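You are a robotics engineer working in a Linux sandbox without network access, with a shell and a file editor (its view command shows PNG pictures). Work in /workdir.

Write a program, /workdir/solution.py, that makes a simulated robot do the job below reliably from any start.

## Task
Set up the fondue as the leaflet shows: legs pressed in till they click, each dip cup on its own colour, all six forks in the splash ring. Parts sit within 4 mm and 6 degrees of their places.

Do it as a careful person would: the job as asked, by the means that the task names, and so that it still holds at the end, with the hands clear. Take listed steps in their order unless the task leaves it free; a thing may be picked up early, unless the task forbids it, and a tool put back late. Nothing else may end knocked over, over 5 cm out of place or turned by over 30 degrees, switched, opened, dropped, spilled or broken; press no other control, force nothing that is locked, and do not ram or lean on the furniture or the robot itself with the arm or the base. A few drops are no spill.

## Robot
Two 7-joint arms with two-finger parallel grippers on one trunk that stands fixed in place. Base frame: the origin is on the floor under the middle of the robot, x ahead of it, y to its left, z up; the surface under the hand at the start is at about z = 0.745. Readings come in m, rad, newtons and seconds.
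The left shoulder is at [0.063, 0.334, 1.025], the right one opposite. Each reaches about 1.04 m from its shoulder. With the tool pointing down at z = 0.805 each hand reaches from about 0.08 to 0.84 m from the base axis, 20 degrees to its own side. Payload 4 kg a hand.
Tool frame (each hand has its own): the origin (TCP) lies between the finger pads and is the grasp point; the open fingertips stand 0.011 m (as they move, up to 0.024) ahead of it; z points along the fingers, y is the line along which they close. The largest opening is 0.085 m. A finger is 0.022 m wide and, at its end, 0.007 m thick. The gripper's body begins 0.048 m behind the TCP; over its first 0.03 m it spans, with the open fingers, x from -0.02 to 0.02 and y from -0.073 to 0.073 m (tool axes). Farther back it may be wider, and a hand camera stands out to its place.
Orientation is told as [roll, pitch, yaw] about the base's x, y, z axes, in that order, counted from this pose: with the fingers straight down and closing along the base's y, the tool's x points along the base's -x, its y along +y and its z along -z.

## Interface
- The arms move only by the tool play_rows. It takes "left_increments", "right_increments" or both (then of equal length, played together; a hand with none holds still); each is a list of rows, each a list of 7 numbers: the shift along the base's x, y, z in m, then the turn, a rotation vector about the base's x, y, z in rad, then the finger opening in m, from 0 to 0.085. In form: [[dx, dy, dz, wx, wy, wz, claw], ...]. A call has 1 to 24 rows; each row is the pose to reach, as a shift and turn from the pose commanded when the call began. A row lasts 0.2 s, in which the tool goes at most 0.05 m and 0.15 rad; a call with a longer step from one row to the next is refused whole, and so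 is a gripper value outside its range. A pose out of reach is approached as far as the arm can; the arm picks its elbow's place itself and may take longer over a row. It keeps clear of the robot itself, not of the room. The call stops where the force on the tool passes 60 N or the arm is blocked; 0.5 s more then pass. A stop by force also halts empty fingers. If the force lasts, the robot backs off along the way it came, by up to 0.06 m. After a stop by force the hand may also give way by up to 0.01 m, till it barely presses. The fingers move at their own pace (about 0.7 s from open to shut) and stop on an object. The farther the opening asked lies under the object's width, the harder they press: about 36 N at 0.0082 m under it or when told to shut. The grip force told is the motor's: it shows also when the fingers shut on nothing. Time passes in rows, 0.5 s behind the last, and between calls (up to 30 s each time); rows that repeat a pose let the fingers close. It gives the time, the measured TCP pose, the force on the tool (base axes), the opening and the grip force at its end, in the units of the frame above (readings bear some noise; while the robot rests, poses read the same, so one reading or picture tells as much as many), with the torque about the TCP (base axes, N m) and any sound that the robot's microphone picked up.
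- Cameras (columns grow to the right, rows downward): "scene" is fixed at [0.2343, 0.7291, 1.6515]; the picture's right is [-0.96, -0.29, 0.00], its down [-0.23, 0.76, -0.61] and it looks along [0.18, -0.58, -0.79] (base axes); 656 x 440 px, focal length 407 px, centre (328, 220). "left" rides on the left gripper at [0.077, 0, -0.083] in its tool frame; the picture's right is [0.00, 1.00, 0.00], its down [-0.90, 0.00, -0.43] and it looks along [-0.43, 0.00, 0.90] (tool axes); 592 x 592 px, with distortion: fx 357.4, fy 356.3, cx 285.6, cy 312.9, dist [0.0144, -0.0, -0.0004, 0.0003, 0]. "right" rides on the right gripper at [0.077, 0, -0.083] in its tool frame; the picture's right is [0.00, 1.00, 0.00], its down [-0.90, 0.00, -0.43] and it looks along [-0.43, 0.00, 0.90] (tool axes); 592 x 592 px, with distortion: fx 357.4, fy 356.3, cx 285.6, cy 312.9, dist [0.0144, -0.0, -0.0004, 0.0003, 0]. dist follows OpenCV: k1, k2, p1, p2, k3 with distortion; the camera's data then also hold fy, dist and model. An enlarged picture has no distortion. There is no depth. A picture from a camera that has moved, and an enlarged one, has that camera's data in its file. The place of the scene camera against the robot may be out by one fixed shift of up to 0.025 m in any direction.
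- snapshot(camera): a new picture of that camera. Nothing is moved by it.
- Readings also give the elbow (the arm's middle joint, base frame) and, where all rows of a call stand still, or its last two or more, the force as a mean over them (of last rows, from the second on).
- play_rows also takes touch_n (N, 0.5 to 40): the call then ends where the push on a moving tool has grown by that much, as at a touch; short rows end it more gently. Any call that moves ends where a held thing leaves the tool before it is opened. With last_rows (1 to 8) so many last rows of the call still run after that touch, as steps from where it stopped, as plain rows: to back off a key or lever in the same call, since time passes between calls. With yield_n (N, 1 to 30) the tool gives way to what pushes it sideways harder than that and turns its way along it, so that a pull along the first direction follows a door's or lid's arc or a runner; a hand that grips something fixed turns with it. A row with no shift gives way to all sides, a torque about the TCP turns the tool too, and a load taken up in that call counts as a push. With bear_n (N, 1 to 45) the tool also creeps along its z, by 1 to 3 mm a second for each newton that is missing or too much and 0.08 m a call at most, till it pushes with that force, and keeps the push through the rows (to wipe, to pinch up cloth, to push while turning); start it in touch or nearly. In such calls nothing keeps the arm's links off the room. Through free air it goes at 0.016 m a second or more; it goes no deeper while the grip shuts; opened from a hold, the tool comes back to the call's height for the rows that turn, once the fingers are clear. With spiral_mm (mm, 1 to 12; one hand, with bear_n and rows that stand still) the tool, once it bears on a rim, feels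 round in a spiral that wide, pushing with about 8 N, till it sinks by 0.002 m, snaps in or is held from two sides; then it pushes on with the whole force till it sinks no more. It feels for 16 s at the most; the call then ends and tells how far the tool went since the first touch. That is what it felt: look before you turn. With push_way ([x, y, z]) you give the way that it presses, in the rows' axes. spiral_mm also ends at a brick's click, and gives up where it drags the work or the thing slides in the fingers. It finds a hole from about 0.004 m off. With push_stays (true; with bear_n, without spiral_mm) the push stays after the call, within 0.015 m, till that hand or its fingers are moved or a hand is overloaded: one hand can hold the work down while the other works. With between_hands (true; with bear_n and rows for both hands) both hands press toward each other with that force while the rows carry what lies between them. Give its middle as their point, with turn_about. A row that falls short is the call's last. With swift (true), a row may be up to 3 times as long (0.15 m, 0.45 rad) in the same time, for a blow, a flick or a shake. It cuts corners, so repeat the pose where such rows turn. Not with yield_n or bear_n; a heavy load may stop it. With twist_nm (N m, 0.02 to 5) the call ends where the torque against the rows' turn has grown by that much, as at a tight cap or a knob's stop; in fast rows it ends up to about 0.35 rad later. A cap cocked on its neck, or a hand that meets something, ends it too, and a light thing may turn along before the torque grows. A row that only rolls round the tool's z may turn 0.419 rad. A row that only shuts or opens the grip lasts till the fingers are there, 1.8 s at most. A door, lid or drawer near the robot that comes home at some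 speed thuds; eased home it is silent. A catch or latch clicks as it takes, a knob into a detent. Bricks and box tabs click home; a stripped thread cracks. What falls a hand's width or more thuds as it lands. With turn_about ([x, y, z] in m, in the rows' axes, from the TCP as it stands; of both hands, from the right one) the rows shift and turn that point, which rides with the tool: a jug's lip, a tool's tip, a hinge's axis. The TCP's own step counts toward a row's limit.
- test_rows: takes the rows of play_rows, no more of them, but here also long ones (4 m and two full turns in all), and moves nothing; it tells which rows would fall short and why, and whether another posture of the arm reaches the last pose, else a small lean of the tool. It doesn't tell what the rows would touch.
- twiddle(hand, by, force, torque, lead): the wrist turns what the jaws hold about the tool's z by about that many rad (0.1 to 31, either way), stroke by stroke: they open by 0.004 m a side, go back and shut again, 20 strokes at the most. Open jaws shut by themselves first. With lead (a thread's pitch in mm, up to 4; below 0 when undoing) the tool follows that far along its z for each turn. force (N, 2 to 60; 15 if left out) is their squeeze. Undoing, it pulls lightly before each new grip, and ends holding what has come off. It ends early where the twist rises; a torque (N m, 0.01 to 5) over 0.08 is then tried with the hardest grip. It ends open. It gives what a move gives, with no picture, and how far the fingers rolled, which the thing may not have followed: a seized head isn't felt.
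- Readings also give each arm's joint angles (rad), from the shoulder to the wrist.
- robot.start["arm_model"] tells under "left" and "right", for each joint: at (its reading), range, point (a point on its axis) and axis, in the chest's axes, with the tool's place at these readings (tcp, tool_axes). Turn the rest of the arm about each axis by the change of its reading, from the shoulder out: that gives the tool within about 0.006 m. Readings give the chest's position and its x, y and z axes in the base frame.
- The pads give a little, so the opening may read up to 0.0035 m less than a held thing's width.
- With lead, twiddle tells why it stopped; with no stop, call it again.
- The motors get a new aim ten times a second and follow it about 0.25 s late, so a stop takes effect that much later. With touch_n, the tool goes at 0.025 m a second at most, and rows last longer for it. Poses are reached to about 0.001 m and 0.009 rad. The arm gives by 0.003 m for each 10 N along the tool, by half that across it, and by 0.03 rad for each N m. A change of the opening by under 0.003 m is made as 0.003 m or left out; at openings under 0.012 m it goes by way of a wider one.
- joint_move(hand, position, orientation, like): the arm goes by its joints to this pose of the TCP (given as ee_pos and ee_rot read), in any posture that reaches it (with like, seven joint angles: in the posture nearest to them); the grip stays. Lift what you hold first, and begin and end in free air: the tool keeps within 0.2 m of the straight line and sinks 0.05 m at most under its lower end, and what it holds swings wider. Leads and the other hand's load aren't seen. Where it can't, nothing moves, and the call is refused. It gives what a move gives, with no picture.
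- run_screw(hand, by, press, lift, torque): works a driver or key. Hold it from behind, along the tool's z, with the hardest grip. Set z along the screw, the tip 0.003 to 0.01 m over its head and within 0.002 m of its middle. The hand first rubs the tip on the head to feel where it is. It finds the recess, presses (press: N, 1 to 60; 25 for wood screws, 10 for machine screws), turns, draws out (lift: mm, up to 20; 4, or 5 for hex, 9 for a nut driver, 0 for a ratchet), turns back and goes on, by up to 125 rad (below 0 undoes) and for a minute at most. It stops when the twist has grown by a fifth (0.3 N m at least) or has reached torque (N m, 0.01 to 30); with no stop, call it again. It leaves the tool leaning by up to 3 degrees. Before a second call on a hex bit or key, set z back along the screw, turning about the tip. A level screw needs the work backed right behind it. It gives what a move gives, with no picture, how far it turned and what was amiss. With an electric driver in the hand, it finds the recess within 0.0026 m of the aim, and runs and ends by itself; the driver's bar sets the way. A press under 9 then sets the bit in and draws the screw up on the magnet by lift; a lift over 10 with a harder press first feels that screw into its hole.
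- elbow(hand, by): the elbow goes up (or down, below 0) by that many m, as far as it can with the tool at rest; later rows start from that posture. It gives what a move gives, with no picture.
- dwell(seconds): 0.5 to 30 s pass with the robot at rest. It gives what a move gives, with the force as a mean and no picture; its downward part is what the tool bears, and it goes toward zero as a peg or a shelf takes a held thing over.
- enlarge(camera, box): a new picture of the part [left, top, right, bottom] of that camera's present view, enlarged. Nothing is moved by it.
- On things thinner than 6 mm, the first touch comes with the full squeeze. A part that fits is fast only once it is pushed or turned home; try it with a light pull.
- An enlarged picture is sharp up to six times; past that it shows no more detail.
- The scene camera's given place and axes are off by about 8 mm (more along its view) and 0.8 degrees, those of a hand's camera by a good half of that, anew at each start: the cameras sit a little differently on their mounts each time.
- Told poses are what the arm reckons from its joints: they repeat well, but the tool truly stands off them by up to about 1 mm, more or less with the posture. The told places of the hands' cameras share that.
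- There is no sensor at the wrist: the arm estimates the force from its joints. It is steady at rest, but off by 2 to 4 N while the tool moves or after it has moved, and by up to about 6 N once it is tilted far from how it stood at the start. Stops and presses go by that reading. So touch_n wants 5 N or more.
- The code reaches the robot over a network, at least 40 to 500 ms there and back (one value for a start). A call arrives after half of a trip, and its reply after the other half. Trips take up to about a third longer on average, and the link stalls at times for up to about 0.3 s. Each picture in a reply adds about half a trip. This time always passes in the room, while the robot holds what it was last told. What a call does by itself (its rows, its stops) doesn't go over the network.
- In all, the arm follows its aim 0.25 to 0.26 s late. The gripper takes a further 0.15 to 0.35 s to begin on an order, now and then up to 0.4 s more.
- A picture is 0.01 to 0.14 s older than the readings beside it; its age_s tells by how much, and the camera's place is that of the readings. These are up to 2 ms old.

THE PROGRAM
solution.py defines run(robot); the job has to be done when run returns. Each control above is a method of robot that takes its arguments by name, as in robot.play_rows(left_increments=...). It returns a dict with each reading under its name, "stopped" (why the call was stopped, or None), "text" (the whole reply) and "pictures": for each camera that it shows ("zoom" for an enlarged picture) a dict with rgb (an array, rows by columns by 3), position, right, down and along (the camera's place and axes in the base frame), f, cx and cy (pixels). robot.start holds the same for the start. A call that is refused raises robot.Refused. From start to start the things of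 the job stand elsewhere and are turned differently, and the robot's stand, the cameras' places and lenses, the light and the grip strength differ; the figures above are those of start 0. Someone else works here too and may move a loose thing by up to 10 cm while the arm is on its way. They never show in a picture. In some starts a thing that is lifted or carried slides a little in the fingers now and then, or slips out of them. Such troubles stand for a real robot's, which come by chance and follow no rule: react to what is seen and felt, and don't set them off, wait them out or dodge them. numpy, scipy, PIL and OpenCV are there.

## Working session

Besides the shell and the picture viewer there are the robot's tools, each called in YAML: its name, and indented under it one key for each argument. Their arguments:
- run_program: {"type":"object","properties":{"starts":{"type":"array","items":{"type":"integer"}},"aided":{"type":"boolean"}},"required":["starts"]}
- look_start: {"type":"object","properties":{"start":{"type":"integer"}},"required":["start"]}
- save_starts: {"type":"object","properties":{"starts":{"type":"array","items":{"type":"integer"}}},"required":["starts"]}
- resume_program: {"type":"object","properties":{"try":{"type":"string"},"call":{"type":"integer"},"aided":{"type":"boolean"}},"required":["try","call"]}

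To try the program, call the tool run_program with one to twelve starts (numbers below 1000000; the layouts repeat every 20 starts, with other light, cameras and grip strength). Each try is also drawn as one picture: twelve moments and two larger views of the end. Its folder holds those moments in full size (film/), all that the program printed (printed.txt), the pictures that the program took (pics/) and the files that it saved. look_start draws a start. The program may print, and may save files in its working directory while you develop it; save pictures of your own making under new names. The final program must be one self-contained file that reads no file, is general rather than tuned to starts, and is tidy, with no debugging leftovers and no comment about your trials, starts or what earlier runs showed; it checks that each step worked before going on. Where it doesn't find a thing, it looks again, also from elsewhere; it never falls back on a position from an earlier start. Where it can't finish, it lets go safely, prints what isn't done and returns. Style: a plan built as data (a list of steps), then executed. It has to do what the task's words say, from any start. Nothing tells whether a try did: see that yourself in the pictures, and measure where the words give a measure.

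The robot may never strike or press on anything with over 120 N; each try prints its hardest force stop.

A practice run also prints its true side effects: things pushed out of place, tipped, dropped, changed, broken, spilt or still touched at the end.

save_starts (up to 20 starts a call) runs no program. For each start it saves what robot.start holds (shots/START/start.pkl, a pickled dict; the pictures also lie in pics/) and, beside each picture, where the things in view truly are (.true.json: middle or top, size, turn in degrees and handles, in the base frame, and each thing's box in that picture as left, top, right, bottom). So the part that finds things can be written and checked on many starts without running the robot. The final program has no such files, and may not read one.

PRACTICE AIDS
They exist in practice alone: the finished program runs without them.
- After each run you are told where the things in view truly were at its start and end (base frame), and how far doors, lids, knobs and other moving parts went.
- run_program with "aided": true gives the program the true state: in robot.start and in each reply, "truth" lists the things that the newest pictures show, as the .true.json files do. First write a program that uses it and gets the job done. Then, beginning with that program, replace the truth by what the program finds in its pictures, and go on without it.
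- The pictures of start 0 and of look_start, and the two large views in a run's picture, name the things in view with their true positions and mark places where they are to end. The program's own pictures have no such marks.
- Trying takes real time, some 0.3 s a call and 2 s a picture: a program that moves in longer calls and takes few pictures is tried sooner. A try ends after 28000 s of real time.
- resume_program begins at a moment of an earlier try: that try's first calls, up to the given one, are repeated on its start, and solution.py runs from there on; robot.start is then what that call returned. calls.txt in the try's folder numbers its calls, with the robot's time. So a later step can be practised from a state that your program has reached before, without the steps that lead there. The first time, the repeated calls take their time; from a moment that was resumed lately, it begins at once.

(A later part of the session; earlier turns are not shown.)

View /tmp/a.png

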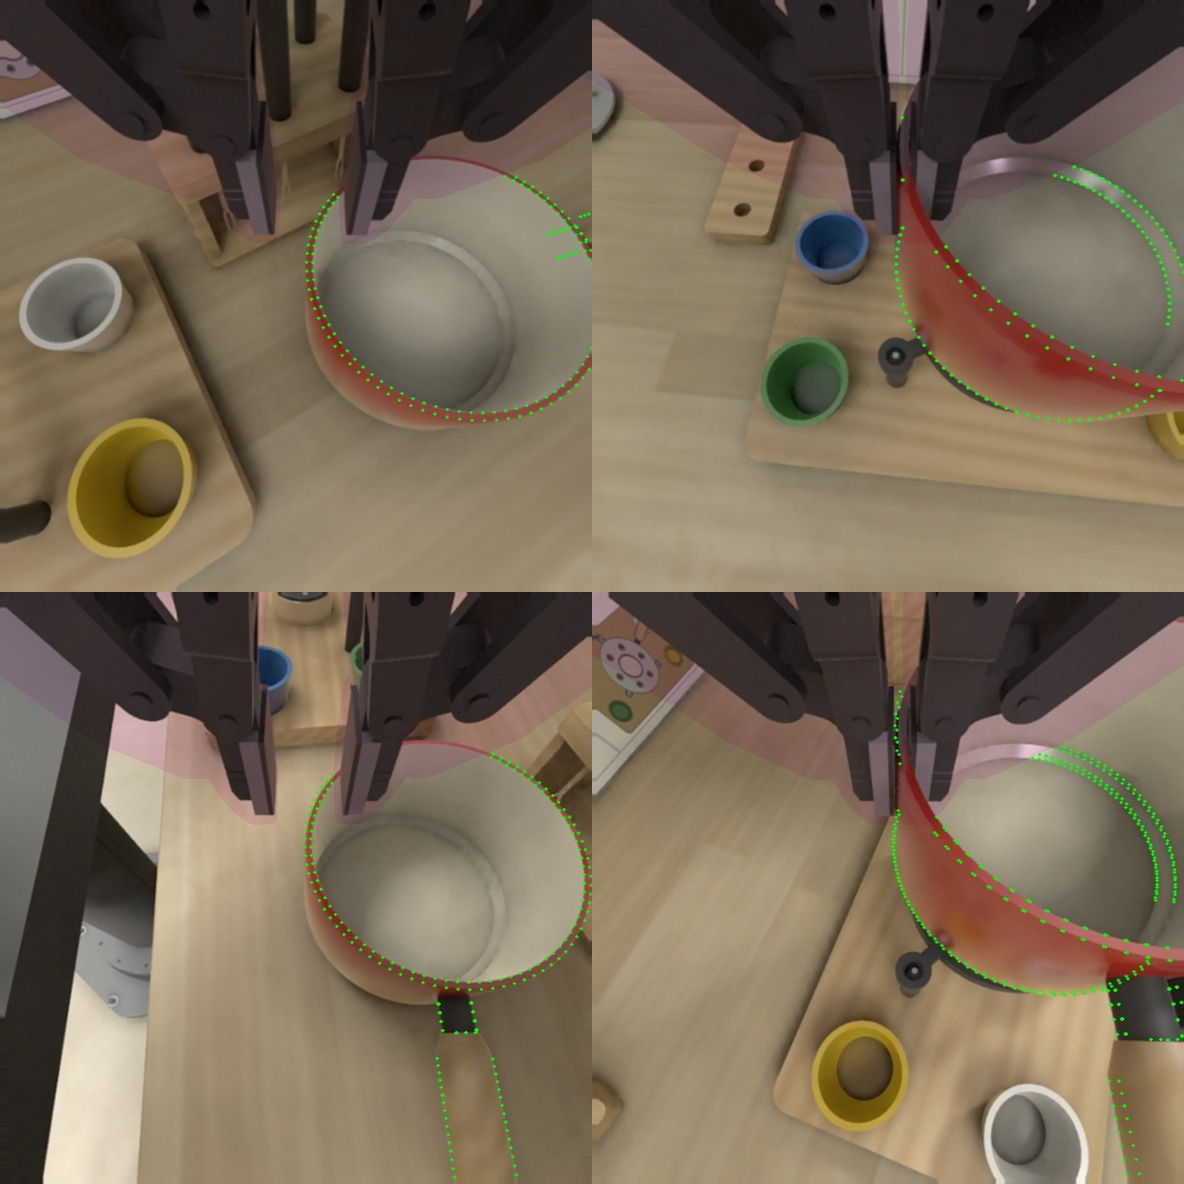

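```bash
cd /workdir; wc -l dev/p[1-9]*.py; cat dev/p7_job.py
```

```text
  135 dev/p1_base.py
  170 dev/p2_parts.py
  207 dev/p3_see.py
  151 dev/p4_arm.py
  170 dev/p5_find.py
  105 dev/p5b_stray.py
  350 dev/p6_room.py
  470 dev/p7_job.py
 1758 total


# ---------------------------------------------------------------- doing the job

FIRST_LOOKS = [(0.42, 0.12, 1.08), (0.55, 0.05, 1.10), (0.36, -0.02, 1.10), (0.45, 0.25, 1.10)]
SURVEY = [(-0.04, 0.08, 1.08), (0.17, 0.08, 1.06), (0.2, 0.30, 1.07), (0.0, 0.33, 1.10)]
BEYOND_DOUBT, PLAIN, STRAY_SURE = 0.7, 0.55, 0.42
TOUCH = 7
TRIES = 9


class Job:
    def __init__(self, robot):
        self.readings = dict(robot.start)
        self.arms = [Arm(robot, self.readings, "left", 1), Arm(robot, self.readings, "right", -1)]
        self.room = None
        self.busy = None  # the arm that is away from its rest
        self.move = None  # the move that it makes
        self.load = None  # the part that it holds, with its pose in the tool frame
        self.tours = 0

    # ------------------------------------------------------------ getting about

    def rest_pose(self, arm):
        return arm.facing(0.33, self.room.middle + 0.44 * arm.side if self.room else 0.33 * arm.side, 1.14)

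    def rest(self):
        if self.busy:
            self.travel(self.busy, self.rest_pose(self.busy))
            self.busy = None

    def travel(self, arm, goal, opening=None):
        """Bring the hand to the goal over the top of what stands between; the fingers are set up there."""
        if self.busy is not arm:
            self.rest()
            self.busy = arm
        points = hand_points(round(max(arm.width, opening or 0), 3))
        up, over = self.room.route(arm, goal, np.vstack([points, *(self.load.blocks() if self.load else [])]))
        for go, pose in ((arm.move, up), (arm.swing, over), (arm.move, goal)):
            if np.abs(pose - arm.aim).max() > 1e-4:
                there = go(pose) or (not arm.stopped and arm.move(pose))
                self.check_hold(arm)
                if not there:
                    raise Failed("the arm was stopped on its way")
            if opening and pose is up and abs(arm.width - min(opening, WIDEST)) > 3 * MM:
                arm.grip(opening)

    def check_hold(self, arm):
        if self.load and (arm.felt_slip or arm.width < 0.5 * self.move.grasp.width):
            self.load = None
            raise Failed("the part has slipped out of the fingers")

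    # ------------------------------------------------------------ looking

    def tour(self, arm, places):
        """Views from places given against the board's middle, on the arm's own side."""
        x, y = self.room.board.pose[:2, 3]
        views = []
        for ahead, aside, height, *twist in places:
            self.travel(arm, arm.facing(x + ahead, y + aside * arm.side, height, *twist), WIDEST)
            views.append(arm.look())
        return views

    def look_over(self):
        """Views of the whole table, each time from somewhat different places."""
        self.tours += 1
        ahead, aside = around(5, 0.05)[2 * self.tours % 5]
        places = [(x + ahead, y + aside, z, 0.4 + 0.4 * (self.tours % 3)) for x, y, z in SURVEY]
        arms = sorted(self.arms, key=lambda arm: arm is not self.busy)
        views = self.tour(arms[0], places) + self.tour(arms[1], places)
        if not self.follow_board(views):
            self.search_board(views)
        return views

    def look_round(self, place):
        """Close views of a place from all the sides that the hand can get to."""
        room, views = self.room, []
        arm = max(self.arms, key=lambda arm: arm.side * (place[1] - room.middle) + 0.2 * (arm is self.busy))
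        for twist in (0.4, 1.9, 3.4, 4.9):
            for height in np.arange(0.13, 0.3, 0.02):
                pose = arm.facing(*place + height * UP, twist, back=0.04)
                if pose is not None and room.clearance(carry(pose, hand_points(WIDEST)), room.obstacles()) > 0.03:
                    self.travel(arm, pose, WIDEST)
                    views.append(arm.look())
                    break
        return views

    def sights_of(self, thing, views):
        """The views without what stands in front of this thing."""
        sights = []
        for view in views:
            eye = view.camera[:3, 3]
            points = carry(thing.pose, thing.kind.shape.outline(carry(inverse(thing.pose), eye), 0.4)[0][0])
            if view.shows(view.project(points)).any() or view is views[0]:
                blocks = [block for other in self.room.things if other is not thing
                          for block in other.blocks_before(points, eye)]
                blocks += [carry(view.tool, block) for block in self.load.blocks()] if self.load else []
                sights.append(view.without(blocks))
        return sights

    def measure(self, views, thing, twist=np.pi):
        """Bring a standing thing's pose up to date. Tells whether it is there, or None if the views cannot tell."""
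        kind, views = thing.kind, self.sights_of(thing, views)
        if agreement(views, kind.shape, thing.pose)[1] < 0.3:
            return None
        pose, _ = locate(views, kind, thing.pose, 4 * MM, twist)
        pose, support = fit(views, kind.shape, pose, (2 * MM, 2 * MM, MM, 0.02, 0.02, 0.03 if kind.folds else 1e-5),
                            frame(carry(pose, (0, 0, kind.top / 2))))
        thing.sureness = sureness_of(views, kind, pose, support)
        if thing.sureness > SURE:
            thing.pose = pose
        return bool(thing.sureness > SURE)

    # ------------------------------------------------------------ the board

    def begin(self):
        """Bring the arms into a known posture, calibrate the cameras on the board and find the parts."""
        for arm in self.arms[::-1]:
            arm.move(raised(arm.aim, max(0.0, 1.1 - arm.aim[2, 3])))
            arm.swing(self.rest_pose(arm))
        self.busy = arm = self.arms[0]
        for place in FIRST_LOOKS:
            arm.swing(arm.facing(*place))
            board = find_board(arm.look())
            if board is not None:
                break
        else:
            raise Failed("the board was not found")
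        self.room = room = Room(board)
        views = self.calibrated_views(self.arms[0]) + self.calibrated_views(self.arms[1])
        room.seat_colours = {spot: colour_of(tint(views, room.board.pose @ upright(*MM * np.array(spot), 0), 6, 8))
                             for spot in CUP_SEATS}
        if len(set(room.seat_colours.values())) < len(CUP_SEATS):
            raise Failed("the colours on the board could not be told apart")
        room.leaflet = find_leaflet(views, room.board.pose)
        room.loose = [thing for thing in self.find_standing(views) if thing.sureness > PLAIN]
        if room.missing():
            self.find_standing(self.look_over())

    def calibrated_views(self, arm):
        """Calibrate the arm's camera. The second arm is also made to agree with the first on the board's place."""
        views, board = self.tour(arm, [(0, 0, 1.0, 2.1), (0, 0, 1.0, 0.4)] + SURVEY), self.room.board
        arm.mount, pose = calibrate(views, board.pose)
        if arm is self.arms[0]:
            board.pose = pose
        else:
            arm.error = difference(board.pose, pose)[0]
            arm.aim = frame(arm.error) @ arm.aim
        return [View(view.picture, frame(arm.error) @ view.tool, arm.mount, arm.width) for view in views]

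    def follow_board(self, views):
        """Bring the board's pose up to date; False if the views show that it has gone."""
        board = self.room.board
        views = self.sights_of(board, views)
        if agreement(views, BOARD.shape, board.pose)[1] < 0.1:
            return True
        found, _ = best_near(views, BOARD.shape, board.pose, (3 * MM, 3 * MM, 0, 0, 0, 0.02),
                             (0.75 * MM, 0.75 * MM, 1, 1, 1, 0.005))
        pose, support = better_fit(views, BOARD.shape, board.pose, found, (MM, MM, 1e-5, 1e-5, 1e-5, 0.005))
        if support > SURE:
            self.room.move_board(pose)
        return support > SURE

    def search_board(self, views):
        before = self.room.board.pose
        pose, _ = best_near(views, BOARD.shape, before, (0.12, 0.12, 0, 0, 0, 0.5), (6 * MM, 6 * MM, 1, 1, 1, 0.04))
        self.room.move_board(fit(views, BOARD.shape, pose, ON_TABLE, reaches=(5 * MM, *WIDE_REACHES))[0])
        if not self.follow_board(views):
            self.room.move_board(before)
            raise Failed("the board was not found again")

    # ------------------------------------------------------------ keeping track of the parts

    def find_standing(self, views):
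        """Add the missing parts that stand on the table or in their holders. Gives those."""
        room = self.room
        built = [block for thing in room.placed.values() for block in thing.blocks()]
        found = recognise([view.without(built) for view in views], room.missing(), room.table, room.loose)
        room.loose += found
        room.note_holders()
        return found

    def examine(self, sort, place):
        """Look closely at a place; if a part of this sort is there, however it lies, add it."""
        views = [view.without(self.room.known_blocks()) for view in self.look_round(place)]
        thing = however_it_lies(views, sort, place) if views else None
        if thing and thing.sureness > STRAY_SURE:
            if not thing.fallen:
                thing.pose, _ = locate(views, thing.kind, thing.pose, 3 * MM, np.pi)
            self.room.loose.append(thing)

    def suspects(self, sort, views, known):
        """Places where a missing part may lie, the likeliest first."""
        yield from (thing.middle for thing in known if thing.sort == sort)
        views = [view.without(self.room.known_blocks()) for view in views]
        guesses = [however_it_lies(views, sort, place) for place in coloured_places(views, sort, self.room.table, 8)]
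        yield from (thing.middle for thing in sorted(guesses, key=lambda thing: -thing.sureness)[:4])

    def survey(self, step):
        """Take stock after a mishap, and search for this step's part if it is missing."""
        room, views = self.room, self.look_over()
        room.loose = [thing for thing in room.loose if thing.fallen or self.measure(views, thing) is not False]
        for seat in room.free_seats(step):
            seated = Thing(step.kind, seat, step.colour)
            if room.missing()[step.sort] and self.measure(views, seated) and self.inspect(step, seated):
                room.loose += [seated] if seated.sureness > PLAIN else []
        doubtful = [thing for thing in room.loose if thing.fallen and thing.sort == step.sort]
        doubtful += [thing for thing in self.find_standing(views)
                     if thing.kind.all_round and thing.sureness < BEYOND_DOUBT and not room.in_holder(thing)]
        room.loose = [thing for thing in room.loose if thing not in doubtful]
        if step.kind.all_round and room.missing()[step.sort]:
            for place in self.suspects(step.sort, views, doubtful):
                self.examine(step.sort, place)
                if not room.missing()[step.sort]:
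                    break

    def glance(self, step, thing):
        """Whether one view plainly shows the thing sitting right. How the pot is turned takes more than one."""
        if thing.kind is POT:
            return False
        views, before = [self.busy.look()], thing.pose
        if self.measure(views, thing, 0.15) and thing.sureness > PLAIN and self.room.sits_right(step, thing):
            return turned_so(self.sights_of(thing, views), thing.kind, thing.pose)
        thing.pose = before
        return False

    def inspect(self, step, thing):
        """Whether close views from all sides show the thing, and show it sitting right."""
        views = self.look_round(thing.middle) or self.look_over()
        self.follow_board(views)
        return self.measure(views, thing) and self.room.sits_right(step, thing)

    # ------------------------------------------------------------ handling a part

    def take(self, move):
        arm, thing, grasp, kind = move.arm, move.thing, move.grasp, move.thing.kind
        self.room.tried += [(arm, pose @ grasp.pose) for pose in (thing.pose, move.goal)]
        self.travel(arm, raised(thing.pose @ grasp.pose, look_height(kind)), grasp.opening)
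        if not thing.fallen:
            pose, sureness = locate(self.sights_of(thing, [arm.look()]), kind, thing.pose, 4 * MM, 0.06)
            if sureness < SURE:
                self.room.loose.remove(thing)
                raise Failed("the part is not where it was")
            moved, thing.pose = gap(pose, thing.pose), pose
            if moved > 2 * MM:
                arm.move(raised(pose @ grasp.pose, look_height(kind) - 0.02))
        tool = thing.pose @ grasp.pose
        if not arm.move(tool, 0.005, touch_n=TOUCH):
            if arm.pose[2, 3] - tool[2, 3] > 2.5 * MM:
                raise Failed("the fingers met something on the way down")
            arm.move(raised(arm.aim, MM))
        arm.grip(0.0)
        if not 0.96 * grasp.width - 3 * MM < arm.width < max(grasp.width, kind.width * MM) + 3 * MM:
            arm.release(grasp.opening)
            raise Failed("the fingers did not close on the part")
        self.move, self.load = move, Thing(kind, inverse(arm.pose) @ thing.pose, thing.colour)
        self.room.loose.remove(thing)
        for pose in self.room.way_out(thing)[1:]:
            arm.move(pose @ inverse(self.load.pose), 0.005)
        arm.move(raised(arm.aim, lift_height(thing)), 0.02)
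        self.check_hold(arm)

    def measure_load(self, arm, view):
        """See how the part really sits in the fingers."""
        kind, fallen = self.load.kind, self.move.thing.fallen
        shape = kind.all_round if fallen and not kind.holder else kind.in_hand or kind.shape
        pose = view.tool @ self.load.pose
        pivot = view.tool @ frame((0, 0, fingertip(arm.width) - np.ptp(kind.grip) / 2 * MM))
        views = [view]
        if kind.holder:
            view = copy(view)
            view.clear, view.slopes = np.ones_like(view.clear), {}
            views = [view, arm.look_closely(view, carry(pose, [(0, 0, 0), (0, 0, 0.4 * kind.top)]))]
        spans = (5 * MM + 7 * MM * np.sin(tilt_of(self.load.pose)), 0, 12 * MM, kind.sway, 0.14, 0)
        steps = (MM, 1, MM, *[1.5 * MM / max(kind.top, kind.radius)] * 3)
        may_spin = kind.folds and not fallen
        slid, _ = best_near(views[:1], shape.round if may_spin else shape, pose, spans, steps, pivot)
        if may_spin:
            slid = turn_to(views, kind, slid, 0.25, MM)
        spread = (2 * MM, MM, 2 * MM, 0.015, 0.03, 0.015 if kind.folds or fallen else 1e-5)
        pose, support = better_fit(views, shape, pose, slid, spread, pivot, WIDE_REACHES[2:] + (0.4 * MM,))
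        if support > SURE:
            self.load.pose = inverse(view.tool) @ pose

    def measure_host(self, step, view):
        """See where the seat really is."""
        if not self.follow_board([view]):
            raise Failed("the board is not where it was")
        host = self.room.placed[step.host]
        if host is not self.room.board:
            pose, support = fit(self.sights_of(host, [view]), host.kind.shape, host.pose,
                                (MM, MM, 1e-5, 1e-5, 1e-5, 0.01 if host.kind.folds else 1e-5))
            if support > SURE:
                host.pose = pose

    def lower(self, arm, goal):
        """Lower the held part to the goal, till it touches."""
        kind, tool = self.load.kind, goal @ inverse(self.load.pose)
        if arm.move(raised(tool, (kind.entry + 8) * MM), 0.01):
            arm.move(raised(tool, -6 * MM), 0.005 if kind is FORK else 0.003, touch_n=TOUCH)
        self.check_hold(arm)

    def put(self, arm, step, goal):
        """Bring the held part into the seat at the goal."""
        kind, room = step.kind, self.room
        turned = inverse(room.seat_near(step, goal)) @ goal

        def seat():
            return room.seat_near(step, goal) @ turned

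        def height_left():
            return carry(arm.pose @ self.load.pose - seat(), (0, 0, kind.top / 2))[2]

        self.travel(arm, raised(seat(), hover_height(kind)) @ inverse(self.load.pose))
        for attempt in range(4):
            view = arm.look()
            self.measure_load(arm, view)
            self.measure_host(step, view)
            self.lower(arm, seat())
            if height_left() > 4 * MM and attempt > 1 and kind is not FORK:
                arm.feel_in()
            if height_left() < 4 * MM:
                return
            arm.move(raised(arm.aim, hover_height(kind) - height_left()), 0.02)
            self.check_hold(arm)
        raise Failed("the part does not go into its seat")

    def press_home(self, arm):
        """Press the held leg in till it clicks; if it slides in upright fingers, press on its shoulder."""
        leg = arm.pose @ self.load.pose
        if not arm.heard_click:
            arm.move(raised(arm.aim, -0.018), 0.0015, touch_n=20)
        clicked = arm.heard_click
        for force in (24, 36):
            if not clicked and not self.move.thing.fallen:
                arm.release(self.move.grasp.opening)
                over_shoulder = tool_on(carry(leg, (LEG_SHOULDER + 5) * MM * UP), arm.aim[:3, :3], 0, 0)
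                arm.move(over_shoulder, 0.01)
                arm.grip(0.0)
                arm.move(raised(arm.aim, -0.036), 0.0015, touch_n=force)
                clicked = arm.heard_click
        self.load.pose = inverse(arm.pose) @ leg
        return clicked

    def let_go(self, arm):
        thing, self.load = replace(self.load, pose=arm.pose @ self.load.pose), None
        arm.release(self.move.grasp.opening)
        self.room.loose.append(thing)
        arm.move(raised(arm.aim, look_height(thing.kind)), 0.02)
        return thing

    def set_down(self, arm, goal):
        self.travel(arm, raised(goal, hover_height(self.load.kind)) @ inverse(self.load.pose))
        self.measure_load(arm, arm.look())
        self.lower(arm, goal)
        return self.let_go(arm)

    def put_back(self, arm):
        """Return the held part to where it came from, or else set it down under the hand."""
        try:
            self.set_down(arm, self.move.thing.pose)
        except Failed:
            if self.load:
                arm.move(raised(arm.aim, TABLE - arm.aim[2, 3]), 0.005, touch_n=TOUCH)
                self.let_go(arm)

    # ------------------------------------------------------------ one step

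    def choose(self, step, things):
        """The next move for a step. A part that has fallen or is half in its seat comes first."""
        room, options = self.room, []
        for thing in things:
            plan = self.arms, thing, room.seats_for(step, thing), room.obstacles(but=thing)
            move = room.move_to_seat(*plan)
            if move.cost == np.inf and (thing.fallen or len(things) == 1):
                move = room.move_to_open(*plan)
            urgent = thing.fallen or gap(room.seat_near(step, thing.pose), thing.pose) < AT_SEAT
            options += [(not urgent, move.cost, move)] if move.cost < np.inf else []
        if not options:
            raise Failed("no grasp reaches the part" if things else "the part was not found")
        return min(options, key=lambda option: option[:2])[2]

    def advance(self, step):
        """Make one move: bring the step's part into its seat, or at least into a handier pose."""
        room = self.room
        things = [thing for thing in room.loose if thing.sort == step.sort]
        for thing in things:
            if not step.clicks and room.sits_right(step, thing):
                return room.settle(step, thing)
        move = self.choose(step, things)
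        self.take(move)
        arm = move.arm
        if not move.to_seat:
            thing = self.set_down(arm, move.goal)
            room.loose.remove(thing)
            return self.examine(thing.sort, thing.middle)
        self.put(arm, step, move.goal)
        clicked = step.clicks and self.press_home(arm)
        thing = self.let_go(arm)
        if step.clicks and not clicked:
            raise Failed("the leg did not click")
        thing.pose = upright(*thing.pose[:2, 3], move.goal[2, 3], yaw_of(thing.pose))
        if not (self.glance(step, thing) or clicked or self.inspect(step, thing)):
            raise Failed("the part does not sit right")
        room.settle(step, thing)

    def accomplish(self, step):
        """Keep at a step till it is done, and take stock after each mishap."""
        self.room.tried, mishap = [], False
        for _ in range(TRIES):
            try:
                if mishap:
                    self.survey(step)
                mishap = False
                self.advance(step)
            except Failed as trouble:
                print(f"{step.name}: {trouble}")
                mishap = True
                if self.load:
                    self.put_back(self.busy)
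            if step.name in self.room.placed:
                return
        raise Failed(f"gave up on the {step.name}")

    # ------------------------------------------------------------ the whole job

    def undone(self, plan):
        return [step for step in plan if not self.room or step.name not in self.room.placed]

    def review(self, plan):
        """Strike off the cups and forks that have left their seats."""
        room, views = self.room, self.look_over()
        for step in plan:
            thing = room.placed[step.name]
            if step.kind in (CUP, FORK):
                in_order = self.measure(views, thing) is not False and room.sits_right(step, thing)
                if not (in_order or self.inspect(step, thing)):
                    print(f"{step.name}: it has left its seat")
                    del room.placed[step.name]
                    room.loose += [] if room.sits_right(step, thing) else [thing]

    def execute(self, plan):
        """Do the steps in their order, then look the result over and repeat what has come undone."""
        self.begin()
        for _ in range(3):
            if self.undone(plan):
                for step in self.undone(plan):
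                    self.accomplish(step)
                self.review(plan)

    def withdraw(self):
        """Set down what is still held and take the hands clear."""
        if self.load:
            self.put_back(self.busy)
        if self.room:
            try:
                self.rest()
            except Failed:
                self.busy.move(raised(self.busy.aim, 0.15))


def run(robot):
    job = Job(robot)
    try:
        job.execute(PLAN)
    except (Failed, robot.Refused) as trouble:
        print("Stopped:", trouble)
    job.withdraw()
    undone = [step.name for step in job.undone(PLAN)]
    print("Not done: " + ", ".join(undone) if undone else "The fondue is set up.")
```

```bash
cd /workdir; cat dev/p2_parts.py
```

```text
# ---------------------------------------------------------------- the parts

# Which arc of a circle shows: its middle against the eye's side, and half its length from above and from below.
WHOLE, NEAR, FAR = (0, np.pi, np.pi), (0, 1.35, 1.35), (np.pi, 1.35, 1.35)
TOP, BOTTOM, MOUTH, BASE = (0, np.pi, 1.5), (0, 1.5, np.pi), (0, np.pi, 0), (0, 0, np.pi)


@dataclass
class Shape:
    """The edges by which a thing is seen, in mm, in its own frame (origin under its axis)."""
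    circles: list = field(default_factory=list)  # x, y, z, radius, the arc that shows
    rods: list = field(default_factory=list)     # one end, other end, radius (two if it tapers)
    lines: list = field(default_factory=list)    # one end, other end

    def plus(self, circles):
        return replace(self, circles=self.circles + circles)

    @property
    def round(self):
        """The edges that look the same however the thing is turned."""
        return Shape([circle for circle in self.circles if circle[:2] == (0, 0)],
                     [rod for rod in self.rods if rod[0][:2] == (0, 0)])

    @property
    def marks(self):
        """The edges that tell how the thing is turned."""
        return Shape([circle for circle in self.circles if circle[:2] != (0, 0)],
                     [rod for rod in self.rods if rod[0][:2] != (0, 0)], self.lines)

    def outline(self, eyes, density=1.0):
        """Edge points and their directions (eyes x points x 3) as seen from each eye; no direction if hidden."""
        eyes = np.atleast_2d(eyes) / MM
        points, ways = [], []
        for x, y, z, radius, (middle, above, below) in self.circles:
            count = max(6, int(density * min(16 + 1.6 * radius, 90) * (1 if max(above, below) > 2 else 0.5)))
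            bearing = np.arctan2(eyes[:, 1:2] - y, eyes[:, :1] - x) + middle
            spread = np.where(eyes[:, 2:] > z, above, below)
            angles = bearing + spread * np.linspace(-1, 1, count) * (1 - 1 / count)
            cos, sin = np.cos(angles), np.sin(angles)
            points.append(np.stack([x + radius * cos, y + radius * sin, z + 0 * cos], -1))
            ways.append(np.stack([-sin, cos, 0 * cos], -1) * (spread[..., None] > 0))
        for start, end, *radii in self.rods + [(*line, 0) for line in self.lines]:
            axis = np.subtract(end, start)
            count = max(3, int(density * min(np.linalg.norm(axis) / 2.5, 30)))
            middle, radius = np.linspace(start, end, count), np.linspace(radii[0], radii[-1], count)[:, None]
            side = np.cross(unit(axis), eyes - start)[:, None]
            side, shown = unit(side), np.linalg.norm(side, axis=2, keepdims=True) > 2 * radius
            for sign in (-1, 1) if radii[0] else (1,):
                points.append(middle + sign * radius * side)
                ways.append(unit(axis + sign * (radii[-1] - radii[0]) * side) * shown)
        return np.concatenate(points, 1) * MM, np.concatenate(ways, 1)


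@dataclass(frozen=True, eq=False)
class Kind:
    """A kind of part. Lengths are in mm, in the part's own frame."""
    shape: Shape
    bulk: list               # upright cylinders that enclose it: x, y, radius, bottom, top
    folds: int = 0           # in how many turns about its axis it looks the same; 0 if round
    dark: bool = False
    skin: tuple = (0, 0)     # radius and height of a circle that shows its colour
    width: float = 0         # across the grip
    grip: tuple = (0, 0)     # the lowest and highest level that the pads cover
    wall: float = 0          # radius of the wall that is pinched; 0 if it is taken across its middle
    bearings: tuple = tuple(range(0, 360, 15))  # where a finger may stand, in degrees
    sway: float = 0          # how far it may tilt sideways between the pads, in rad
    level: float = 0         # how high above the table it stands before the job
    holder: float = 0        # height of the rack or block that it then stands in
    entry: float = 13        # how far it sinks into its seat
    leeway: float = 3.5      # how far off its seat it may be left
    in_hand: Shape = None    # its edges as the hand that holds it sees them, if they differ
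    all_round: Shape = None  # its edges from any side, should it fall
    holds: tuple = ()        # levels at which it can then be taken, each with its width there
    lies_at: float = 90      # its tilt when it lies on its side, in degrees

    @property
    def top(self):
        return max(cylinder[4] for cylinder in self.bulk) * MM

    @property
    def core(self):
        return self.bulk[0][2] * MM

    @property
    def middle(self):
        return frame((0, 0, np.mean(self.bulk[0][3:]) * MM))

    @property
    def radius(self):
        return max(np.hypot(x, y) + radius for x, y, radius, _, _ in self.bulk) * MM

    def blocks(self, margin=0):
        return [MM * np.array([(x + dx, y + dy, z) for dx, dy in around(16, radius + margin)
                               for z in (bottom - margin, top + margin)]) for x, y, radius, bottom, top in self.bulk]


def rims(*circles):
    return [(0, 0, *circle) for circle in circles]


def sides(*rods):
    return [((0, 0, bottom), (0, 0, top), *radii) for bottom, top, *radii in rods]


BOARD_TOP = 21
LEG_SHOULDER = 68
CUP_SEATS = [(122, 50), (-122, 50), (122, -50), (-122, -50)]
LEG_SEATS = around(3, 76, 90 * DEG)
SLEEVES = around(6, 46)
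HOLLOWS = [(0, 0, 29.7)] + [(x, y, 22.7) for x, y in CUP_SEATS] + [(x, y, 7.3) for x, y in LEG_SEATS]

HOLLOW = Shape(rims((BOARD_TOP, 22.7, WHOLE)))
BOARD = Kind(
    Shape([(x, y, BOARD_TOP, radius, WHOLE) for x, y, radius in HOLLOWS],
          lines=[((-148, y, BOARD_TOP), (148, y, BOARD_TOP)) for y in (-98, 98)]
          + [((x, -86, BOARD_TOP), (x, 86, BOARD_TOP)) for x in (-160, 160)]),
    bulk=[], folds=1)
BURNER = Kind(
    Shape(rims((33.6, 28.9, WHOLE), (32.7, 25.7, FAR), (34, 26.2, NEAR))),
    bulk=[(0, 0, 29, 0, 34)], skin=(27.6, 33.7), width=58, grip=(18, 34), holds=((22, 58), (12, 58)),
    all_round=Shape(rims((33.6, 28.9, TOP), (33.4, 26, MOUTH), (0.3, 28.7, BOTTOM)), sides((3, 31, 28.9))))
REGULATOR = Kind(
    Shape(rims((10, 29, FAR), (8, 29, NEAR), (20.6, 11.4, WHOLE), (20.6, 13.6, FAR))
          + [(x, y, 10.1, 2.95, WHOLE) for x, y in around(12, 21.6)]),
    bulk=[(0, 0, 29, 0, 10), (0, 0, 14, 10, 21)], folds=12, dark=True, skin=(27, 10),
    width=27.5, grip=(11.8, 21), entry=7, holds=((6, 58),),
    all_round=Shape(rims((10, 29, TOP), (0, 29, BOTTOM), (20.6, 13.6, MOUTH), (20.6, 11.4, MOUTH), (0, 11.4, BASE))))
LEG = Kind(
    Shape(rims((68, 6.9, WHOLE), (68, 3.5, NEAR), (80, 1.5, WHOLE)), sides((15, 66, 6.9), (69.5, 76, 3.5))),
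    bulk=[(0, 0, 7, 0, 68), (0, 0, 3.5, 68, 80)], dark=True, skin=(0, 45),
    width=14, grip=(38, 68), level=4, holder=15.5, holds=((52, 14), (34, 14), (14, 14)),
    in_hand=Shape(rims((68, 6.9, NEAR), (68, 3.5, NEAR), (80, 1.5, WHOLE), (2, 6.9, NEAR)),
                  sides((4, 34, 6.8), (69.5, 76, 3.5))),
    all_round=Shape(rims((68, 6.9, TOP), (1, 6.6, BOTTOM), (80, 1.5, TOP)), sides((4, 66, 6.9), (69.5, 76, 3.5))))
CUP_RIM = Shape(rims((40.2, 26.95, WHOLE), (40.2, 23.45, WHOLE)))
CUP = Kind(
    CUP_RIM, bulk=[(0, 0, 27, 0, 40)], skin=(21, 37), width=53, grip=(25, 40), sway=0.15,
    holds=((30, 52), (12, 45)), lies_at=83, in_hand=CUP_RIM.plus(rims((0, 21.3, NEAR))),
    all_round=Shape(rims((40.2, 26.95, TOP), (40.2, 23.45, MOUTH), (0, 21.7, BOTTOM)),
                    sides((2, 14, 21.9), (18, 38, 22.4, 26.5))))
POT_RING = Kind(
    Shape(rims((11.2, 60.1, FAR), (0.5, 60.1, NEAR), (0, 52, FAR), (9.8, 52, NEAR))
          + [(x, y, z, radius, half) for x, y in LEG_SEATS
             for z, radius, half in ((11.3, 9.5, FAR), (0, 9.5, NEAR), (11.3, 5.6, WHOLE))]),
    bulk=[(0, 0, 60, 0, 12)] + [(x, y, 9.5, 0, 12) for x, y in LEG_SEATS], folds=3, dark=True, skin=(57, 11.3),
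    width=8.5, grip=(2, 12), wall=56, bearings=tuple(lug + off for lug in (90, 210, 330) for off in (35, 60, 85)))
POT_RIM_AND_HANDLE = Shape(
    rims((84.5, 63.7, WHOLE), (84.5, 66.5, WHOLE)),
    rods=[((92, 0, 63.4), (138, 0, 63.4), 10.9)] + 3 * [((70, 0, 63.4), (81, 0, 63.4), 6.9)],
    lines=2 * [((82, -4, 70), (82, 4, 70))])
POT = Kind(
    POT_RIM_AND_HANDLE, bulk=[(0, 0, 67, 0, 85)] + [(x, 0, 13, 51, 74) for x in range(80, 140, 14)], folds=1,
    skin=(65.2, 84.5), width=4.5, grip=(53, 85), wall=65.5, bearings=tuple(range(30, 331, 15)), entry=8, leeway=2.3,
    in_hand=POT_RIM_AND_HANDLE.plus(rims((10.5, 58.3, FAR), (14.8, 63.5, FAR), (13.5, 66.7, NEAR))))
SPLASH_RING = Kind(
    Shape(rims((10, 68, WHOLE), (22.8, 25.75, WHOLE), (22.8, 28.3, FAR))
          + [(x, y, z, radius, WHOLE) for x, y in SLEEVES for z, radius in ((17.2, 4.5), (18.7, 5.9))]),
    bulk=[(0, 0, 68, 0, 10), (0, 0, 29, 10, 23)], folds=6, skin=(60, 10), width=57, grip=(12, 23),
    bearings=tuple(range(30, 360, 60)), entry=8)
FORK = Kind(
    Shape(rims((170, 5, WHOLE), (80, 6.3, NEAR)), sides((84, 162, 6.7))),
    bulk=[(0, 0, 7, 78, 170), (0, 0, 3.5, 0, 78)], dark=True, skin=(0, 130),
    width=14, grip=(143, 170), level=12, holder=92, entry=78,
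    holds=((145, 14), (120, 14), (95, 14), (162, 14), (52, 3.5), (33, 3.5)),
    in_hand=Shape(rims((170, 5, WHOLE), (80, 6.3, NEAR), (66.6, 3.4, NEAR)), sides((84, 135, 6.7), (24, 60, 1.72))),
    all_round=Shape(rims((170, 5, TOP), (80, 6.3, BOTTOM)), sides((84, 162, 6.7), (68, 78, 3.4), (24, 64, 1.72))))
LEAFLET = Shape(lines=[((0, -205, 5), (0, 205, 5)), ((48, -195, 88), (48, 195, 88))]
                + [((0, y, 5), (140, y, 247)) for y in (-210.5, 210.5)])
```

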